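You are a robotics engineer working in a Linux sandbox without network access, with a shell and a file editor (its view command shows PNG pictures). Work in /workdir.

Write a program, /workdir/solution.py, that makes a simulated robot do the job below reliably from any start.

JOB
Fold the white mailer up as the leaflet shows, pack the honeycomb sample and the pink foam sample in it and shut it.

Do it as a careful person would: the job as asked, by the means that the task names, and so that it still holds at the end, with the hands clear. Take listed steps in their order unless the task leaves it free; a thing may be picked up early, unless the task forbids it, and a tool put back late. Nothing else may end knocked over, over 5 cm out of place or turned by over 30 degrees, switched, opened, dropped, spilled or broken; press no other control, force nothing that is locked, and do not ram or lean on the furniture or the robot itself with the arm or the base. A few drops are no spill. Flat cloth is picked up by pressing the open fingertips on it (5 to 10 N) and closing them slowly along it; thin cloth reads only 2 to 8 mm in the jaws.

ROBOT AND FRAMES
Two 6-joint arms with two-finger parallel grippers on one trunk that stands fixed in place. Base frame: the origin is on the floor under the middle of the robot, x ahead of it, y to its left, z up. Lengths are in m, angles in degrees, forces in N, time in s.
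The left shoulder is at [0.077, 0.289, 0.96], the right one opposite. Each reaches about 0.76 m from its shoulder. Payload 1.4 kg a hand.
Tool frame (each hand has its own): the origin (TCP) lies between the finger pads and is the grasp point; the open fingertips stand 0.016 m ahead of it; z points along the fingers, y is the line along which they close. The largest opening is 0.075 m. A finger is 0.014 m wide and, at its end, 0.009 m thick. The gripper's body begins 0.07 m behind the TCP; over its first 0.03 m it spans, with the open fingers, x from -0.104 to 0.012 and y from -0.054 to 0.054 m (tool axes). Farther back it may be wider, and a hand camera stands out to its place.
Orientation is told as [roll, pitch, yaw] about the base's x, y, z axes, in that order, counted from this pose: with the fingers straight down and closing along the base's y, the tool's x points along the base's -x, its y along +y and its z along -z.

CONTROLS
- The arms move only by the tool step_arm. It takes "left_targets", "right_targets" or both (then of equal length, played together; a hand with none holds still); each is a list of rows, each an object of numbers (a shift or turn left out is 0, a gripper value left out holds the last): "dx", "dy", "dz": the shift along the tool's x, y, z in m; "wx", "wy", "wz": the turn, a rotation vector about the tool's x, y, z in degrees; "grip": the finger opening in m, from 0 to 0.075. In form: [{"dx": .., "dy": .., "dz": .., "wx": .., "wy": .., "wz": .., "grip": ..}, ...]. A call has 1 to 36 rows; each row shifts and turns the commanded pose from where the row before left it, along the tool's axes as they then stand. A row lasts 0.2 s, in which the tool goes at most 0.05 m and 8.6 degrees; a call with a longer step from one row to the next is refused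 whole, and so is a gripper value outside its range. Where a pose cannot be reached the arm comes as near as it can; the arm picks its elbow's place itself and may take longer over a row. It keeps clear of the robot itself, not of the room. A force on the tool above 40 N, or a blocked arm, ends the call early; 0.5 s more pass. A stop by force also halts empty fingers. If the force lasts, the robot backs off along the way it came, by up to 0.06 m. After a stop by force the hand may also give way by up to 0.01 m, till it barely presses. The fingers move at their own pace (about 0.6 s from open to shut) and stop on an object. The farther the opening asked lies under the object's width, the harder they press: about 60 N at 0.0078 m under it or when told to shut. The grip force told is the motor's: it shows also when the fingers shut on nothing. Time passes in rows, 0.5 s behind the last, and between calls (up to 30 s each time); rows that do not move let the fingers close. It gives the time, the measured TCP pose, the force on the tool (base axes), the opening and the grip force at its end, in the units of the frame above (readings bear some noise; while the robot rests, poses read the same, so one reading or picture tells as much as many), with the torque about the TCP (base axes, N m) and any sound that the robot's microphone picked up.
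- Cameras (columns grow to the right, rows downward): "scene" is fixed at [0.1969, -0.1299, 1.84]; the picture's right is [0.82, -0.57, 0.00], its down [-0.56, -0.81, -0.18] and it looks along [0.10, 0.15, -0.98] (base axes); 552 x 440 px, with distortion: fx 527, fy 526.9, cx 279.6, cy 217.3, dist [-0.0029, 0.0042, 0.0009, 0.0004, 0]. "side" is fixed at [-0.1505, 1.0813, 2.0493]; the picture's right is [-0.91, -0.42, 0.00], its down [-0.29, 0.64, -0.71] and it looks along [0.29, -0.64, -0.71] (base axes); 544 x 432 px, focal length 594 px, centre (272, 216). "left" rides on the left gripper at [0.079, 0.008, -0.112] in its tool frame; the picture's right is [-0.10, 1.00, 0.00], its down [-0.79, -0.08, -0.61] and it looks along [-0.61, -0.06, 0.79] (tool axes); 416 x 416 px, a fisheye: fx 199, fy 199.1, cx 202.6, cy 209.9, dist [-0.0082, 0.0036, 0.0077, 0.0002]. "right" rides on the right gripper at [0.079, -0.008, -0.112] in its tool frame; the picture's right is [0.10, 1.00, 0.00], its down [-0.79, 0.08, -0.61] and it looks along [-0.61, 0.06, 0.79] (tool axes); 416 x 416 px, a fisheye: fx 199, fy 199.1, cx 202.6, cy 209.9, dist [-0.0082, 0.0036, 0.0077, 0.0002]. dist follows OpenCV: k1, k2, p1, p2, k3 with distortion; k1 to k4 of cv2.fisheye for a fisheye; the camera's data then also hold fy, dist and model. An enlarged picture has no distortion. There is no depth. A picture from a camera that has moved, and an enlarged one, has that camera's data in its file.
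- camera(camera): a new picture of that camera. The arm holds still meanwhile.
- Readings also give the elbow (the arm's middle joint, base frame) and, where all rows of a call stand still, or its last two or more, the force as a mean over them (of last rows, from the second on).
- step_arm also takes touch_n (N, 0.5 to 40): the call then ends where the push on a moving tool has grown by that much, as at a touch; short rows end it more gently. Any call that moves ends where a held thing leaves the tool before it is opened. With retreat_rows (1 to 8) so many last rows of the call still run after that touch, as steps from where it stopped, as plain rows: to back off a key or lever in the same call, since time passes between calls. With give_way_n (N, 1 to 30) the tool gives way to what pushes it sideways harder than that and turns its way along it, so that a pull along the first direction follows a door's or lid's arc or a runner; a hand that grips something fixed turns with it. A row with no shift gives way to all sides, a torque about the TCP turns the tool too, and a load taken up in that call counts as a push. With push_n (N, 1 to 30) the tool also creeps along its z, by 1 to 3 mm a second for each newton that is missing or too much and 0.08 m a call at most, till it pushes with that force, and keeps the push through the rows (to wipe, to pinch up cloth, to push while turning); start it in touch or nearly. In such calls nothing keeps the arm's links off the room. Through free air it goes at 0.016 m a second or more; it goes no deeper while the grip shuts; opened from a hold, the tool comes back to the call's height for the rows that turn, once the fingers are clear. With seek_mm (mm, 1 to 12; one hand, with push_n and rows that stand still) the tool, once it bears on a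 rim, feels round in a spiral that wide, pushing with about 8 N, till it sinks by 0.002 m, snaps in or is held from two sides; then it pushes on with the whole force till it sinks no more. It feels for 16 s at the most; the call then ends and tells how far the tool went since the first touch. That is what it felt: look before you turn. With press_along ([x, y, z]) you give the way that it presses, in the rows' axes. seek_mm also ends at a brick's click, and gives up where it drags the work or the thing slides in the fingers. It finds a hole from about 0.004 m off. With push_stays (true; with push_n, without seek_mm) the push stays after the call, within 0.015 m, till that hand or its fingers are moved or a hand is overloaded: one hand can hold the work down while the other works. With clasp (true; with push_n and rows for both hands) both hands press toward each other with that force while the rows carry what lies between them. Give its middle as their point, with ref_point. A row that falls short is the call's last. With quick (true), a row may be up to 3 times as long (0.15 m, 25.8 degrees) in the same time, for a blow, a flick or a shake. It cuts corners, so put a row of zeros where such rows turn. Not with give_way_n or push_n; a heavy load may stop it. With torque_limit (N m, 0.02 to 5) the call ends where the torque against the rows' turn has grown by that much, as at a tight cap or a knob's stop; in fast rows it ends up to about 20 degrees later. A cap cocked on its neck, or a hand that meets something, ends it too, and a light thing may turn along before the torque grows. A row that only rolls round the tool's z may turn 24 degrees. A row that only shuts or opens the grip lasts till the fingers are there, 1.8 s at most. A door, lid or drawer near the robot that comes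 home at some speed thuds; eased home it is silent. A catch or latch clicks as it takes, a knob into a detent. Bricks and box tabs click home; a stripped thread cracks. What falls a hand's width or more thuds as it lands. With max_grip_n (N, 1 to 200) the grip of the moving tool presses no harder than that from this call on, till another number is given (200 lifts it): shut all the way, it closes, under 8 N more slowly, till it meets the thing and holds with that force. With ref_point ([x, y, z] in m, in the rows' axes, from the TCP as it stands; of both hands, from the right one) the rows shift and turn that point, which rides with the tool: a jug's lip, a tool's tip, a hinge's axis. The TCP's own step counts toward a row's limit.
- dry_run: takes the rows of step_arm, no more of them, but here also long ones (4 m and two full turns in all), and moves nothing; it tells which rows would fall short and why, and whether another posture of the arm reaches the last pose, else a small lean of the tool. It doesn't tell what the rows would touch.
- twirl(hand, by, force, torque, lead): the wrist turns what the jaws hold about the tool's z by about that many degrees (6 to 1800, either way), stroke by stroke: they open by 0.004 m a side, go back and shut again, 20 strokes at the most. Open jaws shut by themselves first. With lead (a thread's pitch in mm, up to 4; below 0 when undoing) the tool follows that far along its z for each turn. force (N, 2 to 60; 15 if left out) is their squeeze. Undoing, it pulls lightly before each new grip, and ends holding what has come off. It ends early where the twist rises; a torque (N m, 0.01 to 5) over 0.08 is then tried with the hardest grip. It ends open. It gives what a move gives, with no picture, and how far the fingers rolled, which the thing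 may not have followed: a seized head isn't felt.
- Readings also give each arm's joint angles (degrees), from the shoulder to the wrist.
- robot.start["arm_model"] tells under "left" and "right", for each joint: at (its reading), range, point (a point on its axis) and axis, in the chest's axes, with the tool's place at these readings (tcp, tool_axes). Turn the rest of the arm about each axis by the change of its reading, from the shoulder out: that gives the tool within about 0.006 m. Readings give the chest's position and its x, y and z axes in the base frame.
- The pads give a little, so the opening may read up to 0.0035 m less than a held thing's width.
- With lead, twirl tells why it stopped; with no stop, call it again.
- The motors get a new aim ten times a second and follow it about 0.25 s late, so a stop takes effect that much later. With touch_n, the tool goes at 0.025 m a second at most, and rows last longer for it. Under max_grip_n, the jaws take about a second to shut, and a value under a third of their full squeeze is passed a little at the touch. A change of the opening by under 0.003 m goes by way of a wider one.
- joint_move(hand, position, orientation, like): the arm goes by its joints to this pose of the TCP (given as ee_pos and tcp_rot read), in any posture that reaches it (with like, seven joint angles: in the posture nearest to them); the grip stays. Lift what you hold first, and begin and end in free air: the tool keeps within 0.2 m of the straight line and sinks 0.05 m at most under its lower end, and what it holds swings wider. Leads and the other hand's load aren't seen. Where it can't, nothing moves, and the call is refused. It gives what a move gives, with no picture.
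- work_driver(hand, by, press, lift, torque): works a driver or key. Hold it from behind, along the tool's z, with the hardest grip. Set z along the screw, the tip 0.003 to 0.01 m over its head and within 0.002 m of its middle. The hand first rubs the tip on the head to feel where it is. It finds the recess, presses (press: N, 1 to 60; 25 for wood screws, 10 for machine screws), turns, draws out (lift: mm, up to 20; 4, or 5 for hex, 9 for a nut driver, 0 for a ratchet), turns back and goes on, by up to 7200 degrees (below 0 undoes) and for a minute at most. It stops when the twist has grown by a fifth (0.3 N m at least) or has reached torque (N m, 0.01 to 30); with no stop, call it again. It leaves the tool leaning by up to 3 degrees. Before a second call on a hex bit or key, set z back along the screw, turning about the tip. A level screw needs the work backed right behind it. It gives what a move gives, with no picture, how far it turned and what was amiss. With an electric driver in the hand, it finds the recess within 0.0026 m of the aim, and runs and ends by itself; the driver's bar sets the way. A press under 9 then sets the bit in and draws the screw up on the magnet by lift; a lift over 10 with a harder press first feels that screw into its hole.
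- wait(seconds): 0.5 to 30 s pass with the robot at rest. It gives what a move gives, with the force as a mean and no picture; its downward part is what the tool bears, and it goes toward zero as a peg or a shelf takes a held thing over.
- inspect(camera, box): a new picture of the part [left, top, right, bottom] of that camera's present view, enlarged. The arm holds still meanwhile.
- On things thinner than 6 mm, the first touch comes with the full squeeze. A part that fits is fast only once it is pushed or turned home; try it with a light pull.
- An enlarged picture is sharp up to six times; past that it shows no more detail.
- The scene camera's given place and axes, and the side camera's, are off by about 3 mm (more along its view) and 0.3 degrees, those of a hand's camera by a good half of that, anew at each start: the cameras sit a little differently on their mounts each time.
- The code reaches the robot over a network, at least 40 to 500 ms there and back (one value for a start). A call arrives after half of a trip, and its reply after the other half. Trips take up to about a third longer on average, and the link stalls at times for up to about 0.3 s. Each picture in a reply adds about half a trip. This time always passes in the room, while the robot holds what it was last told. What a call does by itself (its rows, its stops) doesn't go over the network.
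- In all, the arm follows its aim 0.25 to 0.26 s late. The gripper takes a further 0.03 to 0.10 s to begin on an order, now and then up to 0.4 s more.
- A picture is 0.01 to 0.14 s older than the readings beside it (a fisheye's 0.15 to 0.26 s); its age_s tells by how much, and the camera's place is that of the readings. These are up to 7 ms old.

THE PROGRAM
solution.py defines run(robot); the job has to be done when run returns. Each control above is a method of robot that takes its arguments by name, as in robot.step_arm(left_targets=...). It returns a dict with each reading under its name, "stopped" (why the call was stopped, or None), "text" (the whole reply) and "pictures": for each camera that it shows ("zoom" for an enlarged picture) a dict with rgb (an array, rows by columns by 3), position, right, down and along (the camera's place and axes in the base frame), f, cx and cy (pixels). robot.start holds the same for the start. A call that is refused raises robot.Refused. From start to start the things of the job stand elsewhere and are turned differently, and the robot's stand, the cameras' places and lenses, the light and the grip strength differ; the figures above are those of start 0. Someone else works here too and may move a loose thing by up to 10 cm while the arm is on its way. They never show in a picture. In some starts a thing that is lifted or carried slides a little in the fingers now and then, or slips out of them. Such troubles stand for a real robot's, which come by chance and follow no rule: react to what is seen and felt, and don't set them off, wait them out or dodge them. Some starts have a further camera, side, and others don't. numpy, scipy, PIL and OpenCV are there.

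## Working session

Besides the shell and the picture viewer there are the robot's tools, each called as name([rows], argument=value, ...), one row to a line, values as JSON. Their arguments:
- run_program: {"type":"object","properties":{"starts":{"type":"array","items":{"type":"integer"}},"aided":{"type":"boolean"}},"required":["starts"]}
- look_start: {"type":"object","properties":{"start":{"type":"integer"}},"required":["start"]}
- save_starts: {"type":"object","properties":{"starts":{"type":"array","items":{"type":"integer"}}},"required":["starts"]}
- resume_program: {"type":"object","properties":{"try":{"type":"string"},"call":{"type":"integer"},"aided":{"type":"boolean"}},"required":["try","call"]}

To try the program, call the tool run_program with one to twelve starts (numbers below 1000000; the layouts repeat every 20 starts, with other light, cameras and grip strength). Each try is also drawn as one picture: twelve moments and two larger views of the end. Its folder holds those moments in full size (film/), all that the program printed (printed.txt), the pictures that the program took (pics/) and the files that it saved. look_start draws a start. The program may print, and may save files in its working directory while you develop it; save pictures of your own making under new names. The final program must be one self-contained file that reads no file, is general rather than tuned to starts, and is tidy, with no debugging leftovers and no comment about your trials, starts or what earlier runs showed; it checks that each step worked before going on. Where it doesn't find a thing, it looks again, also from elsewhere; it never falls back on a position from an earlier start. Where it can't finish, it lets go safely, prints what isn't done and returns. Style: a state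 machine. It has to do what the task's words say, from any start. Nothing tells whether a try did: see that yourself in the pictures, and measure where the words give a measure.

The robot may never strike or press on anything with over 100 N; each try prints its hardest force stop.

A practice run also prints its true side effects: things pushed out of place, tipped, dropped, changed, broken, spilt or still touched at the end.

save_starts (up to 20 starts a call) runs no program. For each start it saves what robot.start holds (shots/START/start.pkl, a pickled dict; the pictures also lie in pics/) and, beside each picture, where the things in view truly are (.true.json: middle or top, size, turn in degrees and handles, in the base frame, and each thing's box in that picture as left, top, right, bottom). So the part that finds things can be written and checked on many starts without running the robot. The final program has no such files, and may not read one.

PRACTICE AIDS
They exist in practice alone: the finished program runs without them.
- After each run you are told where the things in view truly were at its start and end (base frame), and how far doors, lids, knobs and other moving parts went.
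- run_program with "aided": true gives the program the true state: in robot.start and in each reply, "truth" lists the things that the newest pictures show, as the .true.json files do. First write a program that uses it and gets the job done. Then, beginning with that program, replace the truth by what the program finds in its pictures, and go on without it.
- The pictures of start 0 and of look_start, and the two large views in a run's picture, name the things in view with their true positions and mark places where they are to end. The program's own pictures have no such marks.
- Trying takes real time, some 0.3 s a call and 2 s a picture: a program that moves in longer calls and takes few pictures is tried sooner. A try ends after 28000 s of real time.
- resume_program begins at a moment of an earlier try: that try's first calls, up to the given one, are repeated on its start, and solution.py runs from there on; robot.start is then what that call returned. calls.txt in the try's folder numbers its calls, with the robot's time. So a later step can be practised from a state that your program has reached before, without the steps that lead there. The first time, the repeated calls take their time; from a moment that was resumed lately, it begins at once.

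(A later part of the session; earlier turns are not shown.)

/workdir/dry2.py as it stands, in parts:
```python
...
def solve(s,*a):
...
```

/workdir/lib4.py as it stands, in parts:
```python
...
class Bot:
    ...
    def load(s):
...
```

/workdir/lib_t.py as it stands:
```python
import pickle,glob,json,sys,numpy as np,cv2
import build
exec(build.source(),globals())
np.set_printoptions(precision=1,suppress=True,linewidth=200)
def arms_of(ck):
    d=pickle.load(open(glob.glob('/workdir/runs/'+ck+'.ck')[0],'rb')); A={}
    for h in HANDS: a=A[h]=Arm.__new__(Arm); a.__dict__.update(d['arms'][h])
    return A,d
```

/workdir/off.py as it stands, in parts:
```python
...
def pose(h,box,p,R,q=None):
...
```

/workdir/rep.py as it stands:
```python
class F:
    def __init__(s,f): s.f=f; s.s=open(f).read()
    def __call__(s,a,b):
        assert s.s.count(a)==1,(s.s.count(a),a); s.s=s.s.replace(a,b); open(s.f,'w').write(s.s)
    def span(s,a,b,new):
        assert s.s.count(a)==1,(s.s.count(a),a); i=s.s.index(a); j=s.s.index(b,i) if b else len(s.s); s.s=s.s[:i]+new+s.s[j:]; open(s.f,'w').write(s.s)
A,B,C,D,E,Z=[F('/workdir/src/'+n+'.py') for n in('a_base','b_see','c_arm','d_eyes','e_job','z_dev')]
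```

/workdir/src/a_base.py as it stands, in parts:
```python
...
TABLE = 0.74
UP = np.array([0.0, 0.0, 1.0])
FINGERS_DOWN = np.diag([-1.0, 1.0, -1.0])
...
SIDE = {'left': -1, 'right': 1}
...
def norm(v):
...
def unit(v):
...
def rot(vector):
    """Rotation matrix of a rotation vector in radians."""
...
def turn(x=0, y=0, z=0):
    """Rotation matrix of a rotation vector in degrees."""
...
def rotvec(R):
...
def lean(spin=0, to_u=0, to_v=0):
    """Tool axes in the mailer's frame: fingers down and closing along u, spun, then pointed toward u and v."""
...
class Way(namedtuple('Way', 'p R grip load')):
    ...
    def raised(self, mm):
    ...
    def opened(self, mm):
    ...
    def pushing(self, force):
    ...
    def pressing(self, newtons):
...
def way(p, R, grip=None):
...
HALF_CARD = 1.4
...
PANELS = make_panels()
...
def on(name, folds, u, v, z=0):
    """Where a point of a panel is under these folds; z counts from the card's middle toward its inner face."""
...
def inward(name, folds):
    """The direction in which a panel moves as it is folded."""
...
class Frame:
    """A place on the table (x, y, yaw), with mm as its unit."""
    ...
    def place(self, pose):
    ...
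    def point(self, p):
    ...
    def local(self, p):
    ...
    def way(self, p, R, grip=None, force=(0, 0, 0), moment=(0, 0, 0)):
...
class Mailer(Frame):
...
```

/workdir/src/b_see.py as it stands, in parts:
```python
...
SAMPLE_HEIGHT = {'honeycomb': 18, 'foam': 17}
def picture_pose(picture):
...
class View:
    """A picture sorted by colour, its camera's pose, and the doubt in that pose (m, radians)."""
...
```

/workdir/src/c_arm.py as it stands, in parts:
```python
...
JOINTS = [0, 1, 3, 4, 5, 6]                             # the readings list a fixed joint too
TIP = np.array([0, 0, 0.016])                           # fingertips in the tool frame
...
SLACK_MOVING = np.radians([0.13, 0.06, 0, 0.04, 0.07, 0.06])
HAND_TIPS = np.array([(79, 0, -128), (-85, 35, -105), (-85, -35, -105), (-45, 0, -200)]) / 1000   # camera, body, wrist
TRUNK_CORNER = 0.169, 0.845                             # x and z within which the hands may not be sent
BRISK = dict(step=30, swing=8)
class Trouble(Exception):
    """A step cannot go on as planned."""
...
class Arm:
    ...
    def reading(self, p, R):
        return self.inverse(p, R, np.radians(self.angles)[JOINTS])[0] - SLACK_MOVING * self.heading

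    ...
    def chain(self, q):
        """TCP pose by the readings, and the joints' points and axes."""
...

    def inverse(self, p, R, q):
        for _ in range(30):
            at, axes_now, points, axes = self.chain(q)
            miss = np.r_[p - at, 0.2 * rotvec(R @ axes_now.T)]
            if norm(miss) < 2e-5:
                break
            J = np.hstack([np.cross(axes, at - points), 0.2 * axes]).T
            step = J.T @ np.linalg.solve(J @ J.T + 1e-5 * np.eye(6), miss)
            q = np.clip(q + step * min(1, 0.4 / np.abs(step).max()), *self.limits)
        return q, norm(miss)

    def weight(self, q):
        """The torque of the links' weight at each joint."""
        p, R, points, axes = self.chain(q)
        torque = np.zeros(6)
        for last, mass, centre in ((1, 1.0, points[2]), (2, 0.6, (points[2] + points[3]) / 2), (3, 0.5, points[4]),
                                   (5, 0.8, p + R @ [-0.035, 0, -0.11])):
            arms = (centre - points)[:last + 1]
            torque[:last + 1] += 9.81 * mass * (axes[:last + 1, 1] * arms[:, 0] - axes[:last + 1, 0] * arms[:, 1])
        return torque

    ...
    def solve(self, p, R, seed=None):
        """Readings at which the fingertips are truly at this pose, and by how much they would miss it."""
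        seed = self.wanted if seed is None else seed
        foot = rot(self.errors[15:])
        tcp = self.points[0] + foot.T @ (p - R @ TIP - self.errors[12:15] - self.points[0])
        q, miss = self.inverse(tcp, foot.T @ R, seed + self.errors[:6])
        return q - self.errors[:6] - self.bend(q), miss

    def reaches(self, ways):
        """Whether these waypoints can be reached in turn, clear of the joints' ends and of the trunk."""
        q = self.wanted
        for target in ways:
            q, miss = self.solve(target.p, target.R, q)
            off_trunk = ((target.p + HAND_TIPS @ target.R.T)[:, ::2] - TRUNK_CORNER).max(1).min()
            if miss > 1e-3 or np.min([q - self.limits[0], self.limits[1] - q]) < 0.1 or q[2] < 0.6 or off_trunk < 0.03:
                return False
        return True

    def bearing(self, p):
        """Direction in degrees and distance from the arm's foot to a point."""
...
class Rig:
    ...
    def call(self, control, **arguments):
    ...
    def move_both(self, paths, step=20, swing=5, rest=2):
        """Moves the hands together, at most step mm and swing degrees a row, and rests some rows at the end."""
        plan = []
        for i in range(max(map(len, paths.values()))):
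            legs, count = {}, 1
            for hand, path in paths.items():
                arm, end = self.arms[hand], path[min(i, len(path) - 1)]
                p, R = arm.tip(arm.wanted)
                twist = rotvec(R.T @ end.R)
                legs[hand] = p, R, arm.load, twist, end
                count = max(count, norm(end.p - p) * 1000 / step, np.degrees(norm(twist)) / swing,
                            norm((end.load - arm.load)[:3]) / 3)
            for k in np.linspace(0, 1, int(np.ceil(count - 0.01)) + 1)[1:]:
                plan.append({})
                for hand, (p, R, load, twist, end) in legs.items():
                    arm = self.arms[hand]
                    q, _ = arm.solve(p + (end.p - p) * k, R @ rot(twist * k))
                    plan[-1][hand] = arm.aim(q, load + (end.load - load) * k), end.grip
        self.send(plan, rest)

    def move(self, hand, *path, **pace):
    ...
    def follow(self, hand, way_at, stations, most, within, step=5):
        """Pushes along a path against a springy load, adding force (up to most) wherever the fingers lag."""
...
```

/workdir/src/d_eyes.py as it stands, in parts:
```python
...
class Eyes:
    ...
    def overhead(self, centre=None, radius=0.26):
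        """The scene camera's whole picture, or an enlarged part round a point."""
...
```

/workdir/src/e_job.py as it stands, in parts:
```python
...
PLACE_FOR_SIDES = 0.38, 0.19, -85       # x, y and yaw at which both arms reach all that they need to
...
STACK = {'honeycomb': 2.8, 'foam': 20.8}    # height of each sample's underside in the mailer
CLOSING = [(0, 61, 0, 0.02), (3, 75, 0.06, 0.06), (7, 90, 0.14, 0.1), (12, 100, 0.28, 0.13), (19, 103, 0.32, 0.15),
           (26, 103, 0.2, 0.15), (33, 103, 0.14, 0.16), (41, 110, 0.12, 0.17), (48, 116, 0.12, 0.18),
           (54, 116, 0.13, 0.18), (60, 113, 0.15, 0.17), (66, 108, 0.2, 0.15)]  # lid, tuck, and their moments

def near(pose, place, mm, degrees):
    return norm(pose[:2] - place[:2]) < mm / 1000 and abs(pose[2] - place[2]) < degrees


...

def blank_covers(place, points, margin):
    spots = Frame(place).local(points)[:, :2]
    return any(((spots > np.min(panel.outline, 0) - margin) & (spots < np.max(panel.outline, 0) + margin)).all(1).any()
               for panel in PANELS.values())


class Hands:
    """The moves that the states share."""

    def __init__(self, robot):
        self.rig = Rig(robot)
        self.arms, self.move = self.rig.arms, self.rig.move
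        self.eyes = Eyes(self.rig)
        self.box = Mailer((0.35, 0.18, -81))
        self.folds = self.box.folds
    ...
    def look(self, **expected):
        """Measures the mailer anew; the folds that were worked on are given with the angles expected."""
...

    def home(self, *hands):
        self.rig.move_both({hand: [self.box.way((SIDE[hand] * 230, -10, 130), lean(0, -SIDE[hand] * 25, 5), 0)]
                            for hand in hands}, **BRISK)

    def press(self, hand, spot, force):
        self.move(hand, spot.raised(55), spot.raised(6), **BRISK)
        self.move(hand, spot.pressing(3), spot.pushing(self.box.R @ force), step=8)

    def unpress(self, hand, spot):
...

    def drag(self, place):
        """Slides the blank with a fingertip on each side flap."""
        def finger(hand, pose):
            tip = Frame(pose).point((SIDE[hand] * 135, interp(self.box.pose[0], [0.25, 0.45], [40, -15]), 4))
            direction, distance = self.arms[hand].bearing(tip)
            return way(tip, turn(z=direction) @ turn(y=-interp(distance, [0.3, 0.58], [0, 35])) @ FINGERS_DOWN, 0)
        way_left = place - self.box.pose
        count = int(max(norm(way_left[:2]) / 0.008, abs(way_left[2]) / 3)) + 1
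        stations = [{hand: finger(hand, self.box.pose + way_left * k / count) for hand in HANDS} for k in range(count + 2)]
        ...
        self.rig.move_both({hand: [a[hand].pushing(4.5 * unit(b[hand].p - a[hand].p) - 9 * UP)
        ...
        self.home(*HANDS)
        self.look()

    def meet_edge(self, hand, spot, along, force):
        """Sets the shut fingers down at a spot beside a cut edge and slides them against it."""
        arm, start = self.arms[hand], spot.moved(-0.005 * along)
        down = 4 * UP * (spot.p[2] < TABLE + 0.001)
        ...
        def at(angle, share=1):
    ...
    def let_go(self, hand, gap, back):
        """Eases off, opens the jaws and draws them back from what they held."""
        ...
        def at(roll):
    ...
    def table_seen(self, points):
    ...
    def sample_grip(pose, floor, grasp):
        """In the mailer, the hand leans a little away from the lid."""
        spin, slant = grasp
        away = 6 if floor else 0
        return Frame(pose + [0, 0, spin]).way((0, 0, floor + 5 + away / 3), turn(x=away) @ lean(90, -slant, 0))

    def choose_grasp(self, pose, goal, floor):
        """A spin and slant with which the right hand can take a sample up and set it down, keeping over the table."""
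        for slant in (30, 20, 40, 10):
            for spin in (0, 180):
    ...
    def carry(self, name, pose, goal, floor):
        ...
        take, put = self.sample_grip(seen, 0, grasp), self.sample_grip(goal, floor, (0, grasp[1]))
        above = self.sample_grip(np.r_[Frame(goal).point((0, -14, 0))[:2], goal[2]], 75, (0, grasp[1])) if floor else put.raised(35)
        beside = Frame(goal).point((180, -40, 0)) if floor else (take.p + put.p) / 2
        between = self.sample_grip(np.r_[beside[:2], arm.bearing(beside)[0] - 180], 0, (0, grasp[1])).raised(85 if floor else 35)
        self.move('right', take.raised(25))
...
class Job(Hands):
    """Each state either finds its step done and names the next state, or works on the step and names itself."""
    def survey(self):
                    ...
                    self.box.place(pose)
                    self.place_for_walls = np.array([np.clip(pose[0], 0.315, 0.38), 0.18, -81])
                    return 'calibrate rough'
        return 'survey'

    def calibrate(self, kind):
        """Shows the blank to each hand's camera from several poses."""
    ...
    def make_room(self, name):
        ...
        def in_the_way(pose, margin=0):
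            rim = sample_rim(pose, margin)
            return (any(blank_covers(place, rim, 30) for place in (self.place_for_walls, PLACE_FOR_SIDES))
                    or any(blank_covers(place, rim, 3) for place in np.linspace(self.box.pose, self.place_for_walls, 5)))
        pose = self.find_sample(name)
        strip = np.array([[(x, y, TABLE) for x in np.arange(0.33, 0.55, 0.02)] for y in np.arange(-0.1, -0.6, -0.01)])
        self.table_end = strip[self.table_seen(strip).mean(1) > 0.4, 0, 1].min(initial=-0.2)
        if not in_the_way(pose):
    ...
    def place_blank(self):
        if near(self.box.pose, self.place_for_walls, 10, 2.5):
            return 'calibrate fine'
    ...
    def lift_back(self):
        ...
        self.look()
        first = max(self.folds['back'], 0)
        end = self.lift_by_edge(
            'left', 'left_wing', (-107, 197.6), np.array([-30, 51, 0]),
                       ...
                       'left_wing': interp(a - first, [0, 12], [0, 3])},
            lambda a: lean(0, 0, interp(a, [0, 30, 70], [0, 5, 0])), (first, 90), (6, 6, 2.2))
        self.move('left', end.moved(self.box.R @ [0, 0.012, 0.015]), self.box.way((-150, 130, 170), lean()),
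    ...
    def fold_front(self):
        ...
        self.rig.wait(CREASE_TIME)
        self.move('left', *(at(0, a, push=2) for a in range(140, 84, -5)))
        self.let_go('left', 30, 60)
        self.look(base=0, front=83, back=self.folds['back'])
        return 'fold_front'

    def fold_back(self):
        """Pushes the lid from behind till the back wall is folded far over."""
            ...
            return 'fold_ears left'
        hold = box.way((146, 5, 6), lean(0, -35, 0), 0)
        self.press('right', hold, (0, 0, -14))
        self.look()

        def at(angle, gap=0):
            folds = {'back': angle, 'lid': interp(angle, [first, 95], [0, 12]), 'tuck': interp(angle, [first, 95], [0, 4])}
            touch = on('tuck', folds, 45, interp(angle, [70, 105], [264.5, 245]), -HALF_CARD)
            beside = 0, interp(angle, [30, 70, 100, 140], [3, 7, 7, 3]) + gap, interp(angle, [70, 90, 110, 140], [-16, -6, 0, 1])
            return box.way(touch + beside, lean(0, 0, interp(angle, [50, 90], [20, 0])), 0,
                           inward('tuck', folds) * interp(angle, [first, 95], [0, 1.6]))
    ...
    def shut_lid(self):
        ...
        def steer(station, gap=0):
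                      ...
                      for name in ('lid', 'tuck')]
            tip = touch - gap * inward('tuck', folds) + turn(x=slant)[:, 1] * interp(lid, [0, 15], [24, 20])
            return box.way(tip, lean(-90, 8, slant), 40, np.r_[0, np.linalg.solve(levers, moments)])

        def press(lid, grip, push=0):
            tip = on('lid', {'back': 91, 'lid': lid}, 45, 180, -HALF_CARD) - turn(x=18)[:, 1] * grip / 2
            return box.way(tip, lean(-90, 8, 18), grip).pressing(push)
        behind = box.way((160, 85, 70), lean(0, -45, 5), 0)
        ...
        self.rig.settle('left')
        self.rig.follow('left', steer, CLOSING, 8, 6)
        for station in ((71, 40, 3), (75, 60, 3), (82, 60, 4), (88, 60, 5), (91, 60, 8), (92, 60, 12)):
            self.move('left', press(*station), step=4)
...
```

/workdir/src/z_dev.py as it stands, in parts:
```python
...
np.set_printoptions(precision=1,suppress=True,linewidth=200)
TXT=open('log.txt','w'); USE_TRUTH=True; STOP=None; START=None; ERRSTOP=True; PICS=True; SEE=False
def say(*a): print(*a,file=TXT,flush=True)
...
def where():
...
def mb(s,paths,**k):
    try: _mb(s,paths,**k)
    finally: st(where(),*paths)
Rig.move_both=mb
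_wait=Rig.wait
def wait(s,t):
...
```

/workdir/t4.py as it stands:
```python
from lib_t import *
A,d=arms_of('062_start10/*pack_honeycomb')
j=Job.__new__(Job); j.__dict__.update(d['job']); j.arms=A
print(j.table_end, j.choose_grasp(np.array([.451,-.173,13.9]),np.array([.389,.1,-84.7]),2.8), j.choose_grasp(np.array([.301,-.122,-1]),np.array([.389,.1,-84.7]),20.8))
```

```bash
cd /workdir; sed -i "s/\*pack_honeycomb/364_fold_side_right/" t4.py; python t4.py;  sed -n '/===== 204 fold_ears/,/===== 366/p' runs/062_start10/log.txt | cut -c1-210 | grep -v "meet_edge\|home" | awk 'NR%1==0' | sed -n '1,14p;34,80p'
```

```text
-0.2699999999999999 (180, 30) (180, 10)
===== 204 fold_ears left t=446
205 hold_front r[90 -64 91] e[-1 -1 -1] r0 f0 g45.5/0 ba=81 fr=83 | [-0.1 -0.1] 0.0
206 hold_front r[55 -56 30] e[0 -1 -1] r0 f0 g45.5/0 ba=81 fr=83 | [-0.1 -0.1] 0.0
207 hold_front r[53 -48 34] e[-3 4 2] r1 f0 g2.3/55 ba=79 fr=87 ba=2 | [-1.8 3.1] 0.1
208 hold_front r[54 -54 31] e[-1 -2 -1] r1 f1 g2.3/55 ba=78 fr=90 | [-1.5 -4.7] 0.6
210 hold_front r[57 -53 29] e[2 -2 -3] r1 f9 g2.3/55 ba=78 fr=90 | [1.8 -2.3] -0.0
215 LOOK [377.8 187.9 -85. ] fr=90 ba=78
216 fold_ears l[-134 75 11] e[-5 2 -3] r1 f0 g0.0/40 ba=78 fr=91 LBE=4 | [0.4 -0. ] -0.2
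217 fold_ears l[-76 32 16] e[-1 6 2] r1 f2 g0.0/39 ba=75 fr=91 LBE=142 | [0.6 -0.2] -0.2
218 waited ba=75 fr=91 LBE=142 | [1. 0.1] -0.3
219 fold_ears l[-151 27 30] e[-1 2 0] r0 f0 g0.0/39 ba=75 fr=91 LBE=85 | [1. 0.1] -0.3
220 fold_ears l[-131 -69 14] e[-2 2 0] r0 f0 g0.0/40 ba=75 fr=91 LBE=85 | [1.1 0.2] -0.3
221 fold_ears l[-76 -23 14] e[-1 0 0] r0 f2 g0.0/40 ba=75 fr=91 LBE=85 LFE=139 | [1.8 0.8] -0.7
222 waited ba=75 fr=91 LBE=85 LFE=141 | [1.8 0.6] -0.6
252 let_go l[-52 -53 31] e[-1 1 -1] r0 f0 g39.5/0 ba=67 fr=83 RBE=83 RFE=88 LBE=85 LFE=84 | [-1.3 0.4] 0.2
253 let_go l[-83 -53 95] e[1 2 1] r0 f0 g39.5/0 ba=67 fr=83 RBE=83 RFE=88 LBE=85 LFE=84 | [-1.3 0.4] 0.2
258 LOOK [381.6 186.8 -85.6] fr=83 ba=67 LFE=84 LBE=85 RFE=88 RBE=83
===== 260 fold_ears right t=611
===== 260 fold_side left t=611
261 fold_side r[169 94 139] e[-1 0 -7] r1 f0 g55.3/0 ba=67 fr=83 RBE=83 RFE=88 LBE=85 LFE=84 | [-0. -0.] 0.0
262 fold_side r[70 87 97] e[-1 -1 1] r0 f0 g55.3/0 ba=67 fr=83 RBE=83 RFE=88 LBE=85 LFE=84 | [0. -0.1] 0.0
263 fold_side r[69 91 95] e[-3 3 -2] r1 f0 g2.1/55 ba=68 fr=83 RBE=83 RFE=88 LBE=85 LFE=84 | [-1.6 1.4] -0.5
264 fold_side r[77 47 96] e[7 -4 -9] r2 f4 g2.1/55 ba=86 fr=83 RBE=82 RFE=88 LBE=85 LFE=84 | [6.1 -9.8] -0.4
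265 fold_side r[77 46 94] e[7 -5 -11] r2 f9 g2.1/54 ba=86 fr=83 RBE=82 RFE=88 LBE=85 LFE=84 li=2 | [6.1 -9.5] -0.2
269 LOOK [372.7 180.1 -85.9] fr=83 ba=86 li=2 LFE=84 LBE=85 RFE=88 RBE=82
279 lift_by_edge l[-102 -26 116] e[1 -4 -5] r1 f3 g0.0/37 ba=87 fr=83 RBE=82 RFE=88 LO=86 LBE=89 LFE=89 li=2 LT=7 LI=6 | [-0.2 0.6] 0.5
280 lift_by_edge l[-198 -21 80] e[-1 1 0] r0 f0 g0.0/37 ba=87 fr=83 RBE=82 RFE=88 LO=42 LBE=89 LFE=84 li=2 | [-0.4 0.5] 0.5
281 fold_side l[-220 -22 86] e[0 0 -1] r0 f0 g0.0/37 ba=87 fr=83 RBE=82 RFE=88 LO=42 LBE=89 LFE=84 li=2 | [-0.6 0.3] 0.3
285 LOOK [373.  180.7 -85.5] fr=83 ba=87 li=2 LFE=84 LBE=89 LO=42 RFE=88 RBE=82
286 roll_inner_w l[-118 -11 88] e[-4 -1 -4] r1 f0 g0.0/37 ba=87 fr=83 RBE=82 RFE=88 LO=82 LBE=88 LFE=88 li=2 LT=2 LI=2 | [-0.3 0.4] 0.1
287 roll_inner_w l[-93 -11 51] e[2 -1 0] r1 f4 g41.6/0 ba=87 fr=82 RBE=82 RFE=88 LO=90 LBE=90 LFE=90 li=2 LT=85 LI=38 | [-0.3 0. ] -0.0
288 waited ba=87 fr=84 RBE=82 RFE=88 LO=89 LBE=89 LFE=89 li=2 LT=91 LI=35 | [-0.5 -0.1] 0.0
289 latch l[-86 -4 28] e[5 8 4] r2 f2 g33.8/1 ba=87 fr=84 RBE=82 RFE=88 LO=88 LBE=89 LFE=89 li=2 LT=92 LI=54 | [-1.3 -0.6] -0.3
290 latch l[-86 -4 28] e[9 8 4] r2 f0 g33.8/1 ba=87 fr=84 RBE=82 RFE=88 LO=88 LBE=89 LFE=89 li=2 LT=92 LI=53 | [-1.3 -0.6] -0.3
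   ! 291 ['stopped in row 6 (left hand): the held thing left the tool; the commanded pose is now the measured one']
294 latch l[-96 -4 29] e[-1 8 5] r2 f0 g8.5/29 ba=87 fr=84 RBE=82 RFE=88 LO=90 LBE=90 LFE=90 li=2 LT=69 LI=111 | [-0.9 -0.3] 0.3
295 latch l[-96 -4 28] e[-1 7 6] r2 f5 g8.4/29 ba=87 fr=84 RBE=82 RFE=87 LO=90 LBE=90 LFE=90 li=2 LT=69 LI=111 | [-1. -0.5] 0.2
296 latch l[-96 -4 28] e[-1 8 8] r2 f9 g8.4/30 ba=87 fr=84 RBE=82 RFE=87 LO=90 LBE=90 LFE=90 li=2 LT=70 LI=111 | [-1. -0.4] -0.1
297 latch l[-96 -4 28] e[-1 8 10] r2 f13 g8.5/29 ba=87 fr=84 RBE=82 RFE=87 LO=90 LBE=90 LFE=90 li=2 LT=70 LI=110 | [-1. -0.2] 0.0
298 latch l[-96 -6 25] e[-1 6 10] r1 f15 g8.5/30 ba=87 fr=84 RBE=82 RFE=87 LO=90 LBE=90 LFE=90 li=2 LT=71 LI=110 | [-0.9 -0.2] 0.0
299 latch l[-96 -3 28] e[-1 9 9] r2 f3 g8.5/30 ba=87 fr=84 RBE=82 RFE=87 LO=90 LBE=90 LFE=90 li=2 LT=71 LI=109 | [-0.9 0.1] 0.0
300 latch l[-97 -5 25] e[-2 7 5] r1 f0 g21.6/0 ba=87 fr=84 RBE=82 RFE=87 LO=90 LBE=90 LFE=89 li=2 LT=70 LI=108 | [-1. 0.1] -0.0
301 latch l[-97 -6 25] e[-2 6 1] r1 f0 g21.6/0 ba=87 fr=84 RBE=82 RFE=87 LO=90 LBE=90 LFE=89 li=2 LT=70 LI=108 | [-1. 0.1] -0.0
302 latch l[-95 -6 25] e[0 6 1] r1 f0 g9.7/4 ba=87 fr=84 RBE=82 RFE=87 LO=90 LBE=90 LFE=90 li=2 LT=69 LI=109 | [-1.4 0.1] -0.0
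303 latch l[-96 -6 24] e[-1 6 2] r1 f5 g9.7/4 ba=87 fr=84 RBE=82 RFE=87 LO=90 LBE=90 LFE=90 li=2 LT=69 LI=110 | [-1.4 0.1] -0.0
304 latch l[-97 -6 20] e[-2 6 0] r1 f9 g9.5/2 ba=87 fr=84 RBE=82 RFE=87 LO=90 LBE=90 LFE=90 li=2 LT=79 LI=101 | [-1.3 0.1] -0.0
   ! 305 ['heard: click']
305 latch l[-96 -6 17] e[-1 6 -1] r1 f13 g9.6/3 ba=87 fr=84 RBE=82 RFE=87 LO=90 LBE=90 LFE=90 li=2 LT=81 LI=99 | [-1.4 0.1] -0.0
306 latch l[-96 -6 17] e[-1 6 -2] r1 f3 g9.5/2 ba=87 fr=84 RBE=82 RFE=87 LO=90 LBE=89 LFE=89 li=2 LT=81 LI=99 | [-1.3 -0.2] -0.0
307 latch l[-96 -8 20] e[-1 4 0] r0 f0 g21.5/0 ba=87 fr=84 RBE=82 RFE=87 LO=90 LBE=89 LFE=89 li=2 LT=81 LI=98 | [-1.1 -0.1] 0.1
308 latch l[-96 -7 24] e[-1 5 0] r0 f0 g21.5/0 ba=87 fr=84 RBE=82 RFE=87 LO=90 LBE=89 LFE=89 li=2 LT=81 LI=98 | [-1.3 -0.2] -0.0
309 let_go l[-97 -7 24] e[-1 5 0] r0 f0 g39.7/0 ba=87 fr=84 RBE=82 RFE=87 LO=90 LBE=89 LFE=89 li=2 LT=81 LI=98 | [-1.3 -0.2] -0.0
310 let_go l[-96 -39 88] e[-1 6 2] r1 f0 g39.7/0 ba=87 fr=84 RBE=82 RFE=87 LO=90 LBE=89 LFE=89 li=2 LT=81 LI=98 | [-1.2 -0.1] 0.1
312 let_go r[67 59 102] e[2 -1 -3] r0 f0 g50.7/0 ba=87 fr=84 RBE=82 RFE=87 LO=90 LBE=89 LFE=89 LT=81 LI=98 | [-1.8 0.2] 0.0
313 let_go r[158 61 164] e[0 1 1] r1 f0 g50.7/0 ba=87 fr=84 RBE=82 RFE=87 LO=90 LBE=89 LFE=89 LT=81 LI=98 | [-1.7 0.3] 0.0
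318 LOOK [373.1 182.5 -85.5] fr=84 ba=87 LFE=89 LBE=89 LO=90 LT=81 LI=98 RFE=87 RBE=82
===== 320 fold_side left t=735
===== 320 fold_side right t=735
321 fold_side l[-96 -47 93] e[-1 -3 1] r1 f0 g40.1/0 ba=87 fr=84 RBE=82 RFE=87 LO=90 LBE=89 LFE=89 LT=81 LI=98 | [0.1 0.1] 0.0
322 fold_side l[-94 -13 30] e[1 -2 0] r0 f0 g40.1/0 ba=87 fr=84 RBE=82 RFE=87 LO=90 LBE=89 LFE=89 LT=81 LI=98 | [0.1 0.1] 0.0
323 fold_side l[-94 -13 30] e[1 -1 0] r0 f0 g8.5/55 ba=87 fr=84 RBE=82 RFE=87 LO=90 LBE=89 LFE=89 LT=81 LI=100 | [1.7 0.2] -0.2
```

```bash
cd /workdir
cat > p1.py <<'EOF'
from rep import *
E.span("def blank_covers(","class Hands",'''def blank_covers(place, points, margin):
    spots = Frame(place).local(points)[..., :2]
    return np.any([((spots > np.min(panel.outline, 0) - margin) & (spots < np.max(panel.outline, 0) + margin)).all(-1)
                   for panel in PANELS.values()], 0)


def table_grid(xs, ys):
    return np.array([[(x, y, TABLE) for y in ys] for x in xs])


''')
E("""            return (any(blank_covers(place, rim, 30) for place in (self.place_for_walls, PLACE_FOR_SIDES))
                    or any(blank_covers(place, rim, 3) for place in np.linspace(self.box.pose, self.place_for_walls, 5)))""",
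"""            on_the_way = np.linspace(self.box.pose, self.place_for_walls, 5)
            return (any(blank_covers(place, rim, 30).any() for place in (self.place_for_walls, PLACE_FOR_SIDES))
                    or any(blank_covers(place, rim, 3).any() for place in on_the_way))""")
E("""        strip = np.array([[(x, y, TABLE) for x in np.arange(0.33, 0.55, 0.02)] for y in np.arange(-0.1, -0.6, -0.01)])
        self.table_end = strip[self.table_seen(strip).mean(1) > 0.4, 0, 1].min(initial=-0.2)""",
"""        ys = np.arange(-0.6, -0.1, 0.01)
        self.table_end = ys[self.table_seen(table_grid(np.arange(0.33, 0.55, 0.02), ys)).mean(0) > 0.4].min(initial=-0.2)""")
E("""                    self.place_for_walls = np.array([np.clip(pose[0], 0.315, 0.38), 0.18, -81])
""","""                    self.choose_place()
""")
E('''    def calibrate(self, kind):''','''    def choose_place(self):
        """The blank must lie with its base on the table, its lid short of what stands behind, and within reach."""
        self.views, xs = self.views[:1], np.arange(0.1, 0.7, 0.004)
        edge = xs[self.table_seen(table_grid(xs, np.arange(-0.3, 0.6, 0.01))).mean(1) > 0.08].min(initial=0.3)
        lane = table_grid(xs, np.arange(0.12, 0.3, 0.01))
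        free = self.table_seen(lane) | blank_covers(self.box.pose, lane, 10)
        depth = xs[(xs > 0.53) & (free.mean(1) < 0.8)].min(initial=0.7)
        self.place_for_walls = np.array([np.clip(depth - 0.29, max(edge + 0.06, 0.29), 0.35), 0.18, -81])

    def calibrate(self, kind):''')
E("interp(self.box.pose[0], [0.25, 0.45], [40, -15])","interp(self.box.pose[0], [0.25, 0.4], [40, 10])")
E("way_left = place - self.box.pose","way_left = 1.15 * (place - self.box.pose)       # the card slips a little under the fingers")
E("near(self.box.pose, self.place_for_walls, 10, 2.5)","near(self.box.pose, self.place_for_walls, 9, 3)")
E("lambda a: lean(0, 0, interp(a, [0, 30, 70], [0, 5, 0])), (first, 90)","lambda a: lean(0, 0, interp(a, [0, 30, 70], [reach, 5, 0])), (first, 90)")
E("""        first = max(self.folds['back'], 0)
        end = self.lift""","""        first, reach = max(self.folds['back'], 0), interp(self.box.pose[0], [0.33, 0.37], [0, 7])
        end = self.lift""")
E.span("    def home(self","    def press(",'''    def home(self, *hands):
        spots = {hand: self.box.way((SIDE[hand] * 230, -10, 130), lean(0, -SIDE[hand] * 25, 5)) for hand in hands}
        self.rig.move_both({hand: [spot, spot.opened(0)] for hand, spot in spots.items()}, **BRISK)

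''')
E("""        self.move('left', *(at(0, a, push=2) for a in range(140, 84, -5)))
        self.let_go('left', 30, 60)
        self.look(base=0, front=83, back=self.folds['back'])""","""        self.move('left', *(at(0, a, push=2) for a in range(140, 84, -5)))
        hold = self.hold_flap()
        self.let_go('left', 30, 60)
        self.unpress('right', hold)
        self.home('right')
        self.look(base=0, front=83, back=32)""")
E("""        hold = box.way((146, 5, 6), lean(0, -35, 0), 0)
        self.press('right', hold, (0, 0, -14))
        self.look()
""","""        hold = self.hold_flap()
        self.look(base=0)
""")
E('''    def drag(self, place):''','''    def hold_flap(self):
        spot = self.box.way((146, 5, 6), lean(0, -35, 0), 0)
        self.press('right', spot, (0, 0, -14))
        return spot

    def drag(self, place):''')
# closing
E.span("CLOSING = [(0, 61","\n\ndef near(",'''CLOSING = [(0, 61, 0, 0.02), (3, 75, 0.06, 0.06), (7, 90, 0.14, 0.1), (12, 100, 0.28, 0.13), (19, 106, 0.32, 0.16),
           (26, 112, 0.2, 0.17), (33, 118, 0.14, 0.18), (41, 123, 0.12, 0.19), (48, 126, 0.12, 0.19),
           (54, 126, 0.13, 0.18), (60, 124, 0.15, 0.17), (65, 120, 0.2, 0.16),
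           (70, 115, 0.2, 0.14)]        # angles of the lid and the tuck, and the moments that they need
''')
E("""            tip = touch - gap * inward('tuck', folds) + turn(x=slant)[:, 1] * interp(lid, [0, 15], [24, 20])
            return box.way(tip, lean(-90, 8, slant), 40, np.r_[0, np.linalg.solve(levers, moments)])""",
"""            grip = 40 if lid < 45 else 33
            tip = touch - gap * inward('tuck', folds) + turn(x=slant)[:, 1] * (grip / 2 + interp(lid, [0, 15], [4, 0]))
            return box.way(tip, lean(-90, 8, slant), grip, np.r_[0, np.linalg.solve(levers, moments)])""")
E("""            tip = on('lid', {'back': 91, 'lid': lid}, 45, 180, -HALF_CARD) - turn(x=18)[:, 1] * grip / 2
            return box.way(tip, lean(-90, 8, 18), grip).pressing(push)""",
"""            slant = interp(lid, [72, 77, 88], [18, 8, 18])
            tip = on('lid', {'back': 91, 'lid': lid}, 45, 180, -HALF_CARD) - turn(x=slant)[:, 1] * grip / 2
            return box.way(tip, lean(-90, 8, slant), grip).pressing(push)""")
E("((71, 40, 3), (75, 60, 3), (82, 60, 4)","((73, 33, 3), (77, 60, 3), (82, 60, 4)")
E("""step=4)
        self.look()
        self.move('left', box.way((-170, 0, 215)""","""step=4)
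        self.look()
        slack = max(box.local(self.arms['right'].tip()[0])[1] - 60, 0)
        box.place([*box.point((0, slack, 0))[:2], box.pose[2]])     # the mailer will slide up to the stop
        self.move('left', box.way((-170, 0, 215)""")
E("self.rig.follow('left', steer, CLOSING, 8, 6)","self.rig.follow('left', steer, CLOSING, 9, 5)")
# samples
E("for slant in (30, 20, 40, 10):","for slant in (20, 30, 10, 40, 0, -10, -20):")
E("goal[2]], 75, (0","goal[2]], 88, (0")
E("raised(85 if floor else 35)","raised(95 if floor else 35)")
Z("    finally: st(where(),*paths)\n","""    finally: st(where(),*paths)
    if where() in SNAP: s.call('camera',camera='left'); s.call('camera',camera='right'); JOB.eyes.overhead(JOB.box.point((0,0,50)),.2)
""")
Z("SEE=False","SEE=False; SNAP=()")
EOF
python p1.py; sed -n '/def set_aside/,/^class Job/p' src/e_job.py
cat > t5.py <<'E'
from lib_t import *
for s in range(20):
    st=pickle.load(open(f'shots/{s}/start.pkl','rb')); T={t['name']:t for f in glob.glob(f'shots/{s}/pics/*.true.json') for t in json.load(open(f))['things']}; m=T['white mailer']
    p=st['pictures']['scene']; j=Job.__new__(Job); j.views=[View(p,*picture_pose(p),(0,0))]; j.box=Mailer((*m['centre'][:2],m['yaw'])); j.choose_place(); print(s,round(j.place_for_walls[0],3),end='; ')
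E
python t5.py
```

```text
    def set_aside(self, name, pose, unfit):
        """Moves a sample to the nearest free part of the table from which it can be packed."""
        goals = [np.array([x, y, yaw]) for x in np.arange(0.28, 0.53, 0.02) for y in np.arange(-0.34, -0.05, 0.02)
                 for yaw in (-180, -150, -120, -90)]
        for goal in sorted(goals, key=lambda goal: norm(goal[:2] - pose[:2])):
            room = np.vstack([sample_rim(goal, margin) for margin in (-15, 10, 35)])
            free = self.table_seen(room) | (np.abs(Frame(pose).local(room)[:, :2]) < SAMPLE_HALF + 18).all(1)
            if (free.all() and not unfit(goal) and self.choose_grasp(pose, goal, 0)
                    and self.choose_grasp(goal, np.array(PLACE_FOR_PACKING), 3)):
                return self.carry(name, pose, goal, 0)
        raise Trouble(f'there is no free place for the {name} sample')


class Job(Hands):
0 0.29; 1 0.35; 2 0.35; 3 0.29; 4 0.35; 5 0.31; 6 0.35; 7 0.29; 8 0.35; 9 0.298; 10 0.29; 11 0.31; 12 0.35; 13 0.29; 14 0.35; 15 0.312; 16 0.35; 17 0.35; 18 0.35; 19 0.35; 
```

```bash
cd /workdir; cat > t6.py <<'E'
from lib_t import *
A,d=arms_of('062_start10/364_fold_side_right')
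j=Job.__new__(Job); j.__dict__.update(d['job']); j.arms=A; j.table_end=-0.5
a=A['right']; a.wanted=a.solve(np.array([.27,-.17,.95]),FINGERS_DOWN)[0]
def can(pose):
    for slant in (20,30,10,40,0,-10,-20):
        for spin in (0,180):
            w=j.sample_grip(pose,0,(spin,slant))
            if a.reaches([w.raised(80),w]): return slant
for x in np.arange(.18,.72,.04):
    row=[]
    for y in np.arange(0.06,-.46,-.08):
        s=''
        for yaw in range(0,180,30):
            p=np.array([x,y,yaw]); g=j.choose_grasp(p,np.array([.385,.1,-85]),3)
            s+=str(g[1]//10) if g else '-' if can(p) is None else 'a'
        row.append(s)
    print(f'{x:.2f}',*row)
E
time python t6.py
```

```text
0.18 aaa-33 aaa-33 aaa-33 aaa-3a aaa-aa aaa-aa aa3-aa
0.22 aaa333 aaa333 aaa33a aaa33a aaa3aa aaa3aa aa33aa
0.26 aa2222 aa2222 aa2222 aa222a aa222a aa222a aa222a
0.30 112222 112222 112221 112221 112221 112221 11222a
0.34 222222 222222 222222 222222 222222 222222 222222
0.38 222222 222222 222222 222222 222222 222222 222222
0.42 222222 222222 222222 222222 222222 222222 222222
0.46 2222-4 222222 222222 222222 222222 222222 222222
0.50 3334-- 2222-2 222222 222222 222222 222222 222222
0.54 434--- 3234-4 2222-2 222222 222222 222222 22a222
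0.58 -44--- 334--- 323--3 222-32 222-22 222-22 22a-22
0.62 ------ 444--- 334--4 333--3 333-43 334-33 3a--33
0.66 ------ ------ 44---- 44---4 34---4 34---4 4a---4
0.70 ------ ------ ------ ------ 4----- 4----- ------
real	2m34.971s
user	2m34.684s
sys	0m0.201s
```

```bash
cd /workdir; cat > p2.py <<'EOF'
from rep import *
E.span("        def finger(hand, pose):","        way_left",'''        def finger(hand, pose):
            return self.fingertip(hand, Frame(pose).point((SIDE[hand] * 135, interp(self.box.pose[0], [0.25, 0.4], [40, 10]), 4)))
''')
E('''    def drag(self, place):''','''    def fingertip(self, hand, p):
        """The shut fingers at a point, leaning as far as the reach demands."""
        direction, distance = self.arms[hand].bearing(p)
        return way(p, turn(z=direction) @ turn(y=-interp(distance, [0.3, 0.58, 0.68], [0, 35, 52])) @ FINGERS_DOWN, 0)

    def drag(self, place):''')
E('''    def set_aside(self, name, pose, unfit):''','''    def draw_in(self, name, pose):
        """Slides a sample that the jaws cannot get at toward the middle of the arm's reach."""
        top = Frame(pose).point((0, 0, SAMPLE_HEIGHT[name] + 2))
        along = unit(np.r_[[0.42, -0.2] - pose[:2], 0])
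        first, last = self.fingertip('right', top), self.fingertip('right', top + 0.07 * along)
        self.press('right', first, (0, 0, -5))
        self.move('right', first.pushing(3 * along - 5 * UP), last.pushing(3 * along - 5 * UP), step=8)
        self.unpress('right', way(*self.arms['right'].tip()))

    def set_aside(self, name, pose, unfit):''')
E('''        """Moves a sample to the nearest free part of the table from which it can be packed."""
''','''        """Moves a sample to the nearest free part of the table from which it can be packed."""
        if not self.choose_grasp(pose, np.array([0.38, -0.2, -150]), 0):
            return self.draw_in(name, pose)
''')
EOF
python p2.py; cat > t7.py <<'E'
from lib_t import *
A,d=arms_of('062_start10/364_fold_side_right')
j=Job.__new__(Job); j.__dict__.update(d['job']); j.arms=A; j.table_end=-0.5
a=A['right']; a.wanted=a.solve(np.array([.27,-.17,.95]),FINGERS_DOWN)[0]
for x in (.18,.2,.22,.58,.62,.66,.68,.7,.72,.74):
    print(x,[int(a.reaches([j.fingertip('right',np.array([x,y,.76])).raised(55),j.fingertip('right',np.array([x,y,.76]))])) for y in np.arange(0.06,-.46,-.08)])
E
python t7.py; python dry2.py 7 | cut -c1-200 | tail -32
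```

```text
0.18 [0, 0, 0, 1, 1, 1, 1]
0.2 [0, 1, 1, 1, 1, 1, 1]
0.22 [0, 1, 1, 1, 1, 1, 1]
0.58 [1, 1, 1, 1, 1, 1, 1]
0.62 [1, 1, 1, 1, 1, 1, 1]
0.66 [0, 1, 1, 1, 1, 1, 1]
0.68 [0, 1, 1, 1, 1, 1, 1]
0.7 [0, 1, 1, 1, 1, 1, 1]
0.72 [0, 0, 1, 1, 1, 1, 1]
0.74 [0, 0, 0, 1, 1, 1, 1]
  fold_ears 1257 /303 {'l': '2..2 88..88 53..60 28..46'} l.body/table=-150@0 l.cam/table=-53@250 l.wrist/table=-88@0 l.fore/table=-3@0 l.cam/left_inner=1@26  MISS 246
  fold_ears 1259 /81 {'l': '2..2 88..88 54..60 31..46'} l.body/table=-149@80 l.cam/table=-54@2 l.wrist/table=-88@0 l.fore/table=-3@0 l.cam/left_inner=0@78  MISS 234
  home 837 /21 {'l': '2..2 88..88 56..66 -30..25'} l.body/table=-154@4 l.cam/table=-78@18 l.cam/left_inner=0@0 l.wrist/table=-88@0 l.fore/table=-3@0  MISS 319
fold_ears right
  hold_front 916 /13 {'l': '2..2 88..88 62..65 -88..-35'} l.body/table=-155@12 l.cam/table=-149@12 l.wrist/table=-88@0 l.fore/table=-3@0  MISS 345
  hold_front 918 /23 {'l': '2..2 88..88 61..62 -88..-81'} l.body/table=-155@0 l.cam/table=-149@0 l.wrist/table=-88@0 l.fore/table=-3@20  MISS 288
  hold_front 919 /251 {'l': '2..2 88..88 62..63 -81..-80'} l.body/table=-154@0 l.cam/table=-141@0 l.wrist/table=-88@0 l.fore/table=-3@0  MISS 288
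  hold_front 926 /13 {'l': '2..2 88..88 62..62 -81..-81'} l.body/table=-154@0 l.cam/table=-141@0 l.wrist/table=-88@0 l.fore/table=-3@0  MISS 279
  fold_ears 1257 /15  r.body/right_wing=6@14  
  let_go 935 /4 {'l': '2..2 88..88 62..62 -81..-81'} l.body/table=-154@0 l.cam/table=-141@0 l.wrist/table=-88@0 l.fore/table=-3@0  
  let_go 936 /4 {'l': '10..25 84..88 62..64 -84..-82'} l.body/table=-140@0 l.cam/table=-127@0 l.wrist/table=-75@0  MISS 38
  home 837 /12  l.body/table=-70@0 l.cam/table=-56@0 l.wrist/table=-4@0 l.cam/left_inner=3@2 l.body/left_wing=0@4  
fold_side left
fold_side right
pack honeycomb
   carry honeycomb [ 289. -193.  -43.] [385.  100.4 -85. ] (180, 20)
  carry 1048 /15  r.wrist/tuck=0@14  
  carry 1052 /9  r.wrist/tuck=1@0  
pack foam
   carry foam [ 453. -149.  153.] [385.  100.4 -85. ] (0, 20)
  carry 1048 /12  r.wrist/tuck=5@11  
fold_tuck
fold_wing right
  follow 683 /3  r.body/right_wing=5@2  
  fold_wing 1368 /1  r.body/right_wing=5@0  
  fold_wing 1370 /19  r.body/right_wing=5@0  
fold_wing left
  fold_wing 1365 /17 {'l': '59..96 62..82 36..64 -12..75'}   
shut_lid
  shut_lid 1404 /3  r.body/lid=-1@2 r.body/right_wing=0@2  
  shut_lid 1406 /5  r.body/lid=-1@0 r.body/right_wing=0@0  
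  shut_lid 1419 /11  r.body/lid=-1@2 r.body/right_wing=0@0  
```

```bash
cd /workdir; python dry2.py 7 fold_side | cut -c1-200 | head -24
```

```text
  tip_blank 1174 /14  l.body/tuck=-1@10 l.body/lid=1@12 l.body/left_wing=1@13  
  tip_blank 1176 /12  l.body/tuck=0@0  
  fold_front 1202 /6  l.body/front=3@5 l.cam/front=4@5  
  fold_front 1203 /10 {'l': '71..129 23..85 52..71 -69..-50'} l.body/front=4@0  
  fold_front 1205 /12 {'l': '71..139 11..85 52..79 -69..-46'} l.body/front=3@10 l.cam/front=1@11  
  press 841 /5  r.body/right_inner=4@0  
  let_go 935 /2  l.body/front=3@0 l.cam/front=1@0  
  unpress 844 /6  r.body/right_inner=4@0  
  fold_back 1227 /19 {'l': '2..107 61..87 67..98 -23..22'}   MISS 13
  fold_back 1229 /392 {'l': '2..2 88..88 90..99 22..45'} l.body/table=-154@14 l.cam/table=-76@360 l.wrist/table=-88@0 l.fore/table=-3@0 l.wrist/lid=-1@148 l.wrist/right_wing=-1@138 l.wrist/right_back_
  fold_back 1231 /131 {'l': '2..2 88..88 90..95 27..45'} l.body/table=-153@0 l.cam/table=-76@0 l.wrist/table=-88@0 l.wrist/right_back_ear=-1@6 l.wrist/right_outer=4@12 l.wrist/right_top=3@6 l.wrist/ri
  fold_back 1232 /28 {'l': '2..2 88..88 80..99 -7..27'} l.body/table=-154@6 l.cam/table=-74@0 l.wrist/table=-88@0 l.wrist/lid=1@0 l.wrist/right_wing=4@0 l.fore/table=-3@0 l.cam/left_outer=6@22  MISS 4
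  home 837 /22 {'l': '2..2 88..88 65..79 -29..-8', 'r': '90..95 28..44 59..68 20..27'} l.body/table=-154@2 l.cam/table=-77@10 l.wrist/table=-88@0 l.fore/table=-3@0  MISS 328
  home 837 /22 {'l': '2..2 88..88 65..65 -30..-29'} l.body/table=-150@0 l.cam/table=-78@4 l.wrist/table=-88@0 l.fore/table=-3@0  MISS 319
  fold_ears 1256 /20 {'l': '2..2 88..88 53..63 -23..43'} l.body/table=-153@2 l.cam/table=-75@0 l.wrist/table=-88@0 l.fore/table=-3@0 l.cam/left_inner=1@10  MISS 219
  fold_ears 1257 /257 {'l': '2..2 88..88 54..56 42..51'} l.body/table=-144@6 l.cam/table=-51@256 l.wrist/table=-88@0 l.fore/table=-2@0  MISS 228
  fold_ears 1259 /73 {'l': '2..2 88..88 54..56 36..51'} l.body/table=-147@72 l.cam/table=-51@0 l.wrist/table=-88@0 l.fore/table=-3@68 l.cam/left_inner=4@72  MISS 228
  fold_ears 1256 /25 {'l': '2..2 88..88 53..56 18..35'} l.body/table=-152@8 l.cam/table=-55@8 l.cam/left_inner=-1@2 l.wrist/table=-88@0 l.fore/table=-3@0  MISS 258
  fold_ears 1257 /303 {'l': '2..2 88..88 53..60 28..46'} l.body/table=-150@0 l.cam/table=-53@250 l.wrist/table=-88@0 l.fore/table=-3@0 l.cam/left_inner=1@26  MISS 246
  fold_ears 1259 /81 {'l': '2..2 88..88 54..60 31..46'} l.body/table=-149@80 l.cam/table=-54@2 l.wrist/table=-88@0 l.fore/table=-3@0 l.cam/left_inner=0@78  MISS 234
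  home 837 /21 {'l': '2..2 88..88 56..66 -30..25'} l.body/table=-154@4 l.cam/table=-78@18 l.cam/left_inner=0@0 l.wrist/table=-88@0 l.fore/table=-3@0  MISS 319
  hold_front 916 /13 {'l': '2..2 88..88 62..65 -88..-35'} l.body/table=-155@12 l.cam/table=-149@12 l.wrist/table=-88@0 l.fore/table=-3@0  MISS 345
  hold_front 918 /23 {'l': '2..2 88..88 61..62 -88..-81'} l.body/table=-155@0 l.cam/table=-149@0 l.wrist/table=-88@0 l.fore/table=-3@20  MISS 288
  hold_front 919 /251 {'l': '2..2 88..88 62..63 -81..-80'} l.body/table=-154@0 l.cam/table=-141@0 l.wrist/table=-88@0 l.fore/table=-3@0  MISS 288
```

```bash
cd /workdir; cat > p3.py <<'EOF'
from rep import *
C.span("    def inverse(self","    def weight(",'''    def inverse(self, p, R, q, limits):
        """Readings for a TCP pose, and the miss. At a joint's limit the tool leans, so that the tips keep their place."""
        low, high = limits
        q = np.clip(q, low, high)
        for _ in range(30):
            at, axes_now, points, axes = self.chain(q)
            tip = at + axes_now @ TIP
            miss = np.r_[p + R @ TIP - tip, 0.05 * rotvec(R @ axes_now.T)]
            J = np.hstack([np.cross(axes, tip - points), 0.05 * axes]).T
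            for _ in range(2):
                step = np.linalg.solve(J.T @ J + 1e-6 * np.eye(6), J.T @ miss)
                J[:, ((q <= low) & (step < 0)) | ((q >= high) & (step > 0))] = 0
            if np.abs(step).max() < 1e-4:
                break
            q = np.clip(q + step * min(1, 0.3 / np.abs(step).max()), low, high)
        return q, norm(miss)

''')
C("self.inverse(p, R, np.radians(self.angles)[JOINTS])[0]","self.inverse(p, R, np.radians(self.angles)[JOINTS], self.limits)[0]")
C("        q, miss = self.inverse(tcp, foot.T @ R, seed + self.errors[:6])\n",
  "        q, miss = self.inverse(tcp, foot.T @ R, seed + self.errors[:6], self.limits + MARGINS + self.errors[:6])\n")
C("HAND_TIPS =","MARGINS = np.radians([[3, 3, 23, 3, 3, 3], [-3] * 6])   # kept from the joints' lower and upper ends\nHAND_TIPS =")
C("if miss > 1e-3 or np.min([q - self.limits[0], self.limits[1] - q]) < 0.1 or q[2] < 0.6 or off_trunk < 0.03:",
  "if miss > 1e-3 or off_trunk < 0.03:")
C('"""Whether these waypoints can be reached in turn, clear of the joints\' ends and of the trunk."""','"""Whether these waypoints can be reached in turn, clear of the trunk."""')
C("""                    q, _ = arm.solve(p + (end.p - p) * k, R @ rot(twist * k))
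""","""                    q, miss = arm.solve(p + (end.p - p) * k, R @ rot(twist * k))
                    if miss > 0.02:
                        raise Trouble('a pose is out of reach')
""")
E("touch = on('tuck', folds, 45, interp(angle, [70, 105]","touch = on('tuck', folds, 20, interp(angle, [70, 105]")
E("lean(0, 0, interp(angle, [50, 90], [20, 0])), 0,","lean(interp(angle, [50, 90], [45, 0]), 0, interp(angle, [50, 90], [20, 0])), 0,")
E("away = 6 if floor else 0","away = 9 if floor else 0")
E("for slant in (20, 30, 10, 40, 0, -10, -20):","for slant in (30, 20, 10, 40, 0, -10, -20):")
EOF
python p3.py; python dry2.py 7 | cut -c1-200; XW=0.29 python dry2.py 14 fold_ears | cut -c1-200
```

```text
survey
calibrate rough
make_room honeycomb
make_room foam
place_blank
calibrate fine
lift_back
tip_blank
  tip_blank 1183 /14  l.body/tuck=-1@10 l.body/lid=1@12 l.body/left_wing=1@13  
  tip_blank 1185 /12  l.body/tuck=0@0  
fold_front
  fold_front 1211 /6  l.body/front=3@5 l.cam/front=4@5  
  fold_front 1212 /10 {'l': '71..129 23..85 52..71 -69..-50'} l.body/front=4@0  
  fold_front 1214 /12 {'l': '71..139 11..85 52..79 -69..-46'} l.body/front=3@10 l.cam/front=1@11  
  press 850 /5  r.body/right_inner=4@0  
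  let_go 944 /2  l.body/front=3@0 l.cam/front=1@0  
  unpress 853 /6  r.body/right_inner=4@0  
fold_back
fold_ears left
  fold_ears 1266 /15  l.body/left_wing=7@14  
fold_ears right
  fold_ears 1266 /15  r.body/right_wing=6@14  
fold_side left
fold_side right
pack honeycomb
   carry honeycomb [ 289. -193.  -43.] [385.  100.4 -85. ] (180, 20)
  carry 1057 /15  r.wrist/tuck=5@14  
pack foam
   carry foam [ 453. -149.  153.] [385.  100.4 -85. ] (0, 30)
fold_tuck
fold_wing right
  follow 692 /3  r.body/right_wing=5@2  
  fold_wing 1377 /1  r.body/right_wing=5@0  
  fold_wing 1379 /19  r.body/right_wing=5@0  
fold_wing left
  fold_wing 1374 /17 {'l': '59..96 62..82 36..64 -12..75'}   
shut_lid
  shut_lid 1413 /3  r.body/lid=-1@2 r.body/right_wing=0@2  
  shut_lid 1415 /5  r.body/lid=-1@0 r.body/right_wing=0@0  
  shut_lid 1428 /11  r.body/lid=-1@2 r.body/right_wing=0@0  
  drag 874 /32  l.cam/slab=6@30  
  drag 877 /8  l.CMDcam/slab=5@0 l.cam/slab=6@0  
  tip_blank 1183 /14  l.body/tuck=0@10 l.body/lid=1@12 l.body/left_wing=1@12  
  tip_blank 1185 /12  l.body/tuck=-1@0  
  fold_front 1211 /6  l.body/front=2@5 l.cam/front=4@4  
  fold_front 1212 /10  l.body/front=4@0  
  fold_front 1214 /12  l.body/front=2@10 l.cam/front=0@11 l.cam/left_front_ear=7@11  
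  press 850 /5  r.body/right_inner=3@0  
  let_go 944 /2  l.body/front=3@0 l.cam/front=0@0 l.cam/left_front_ear=7@0  
  unpress 853 /6  r.body/right_inner=3@0  
  fold_back 1238 /34  l.CMDf/slab=5@33  
```

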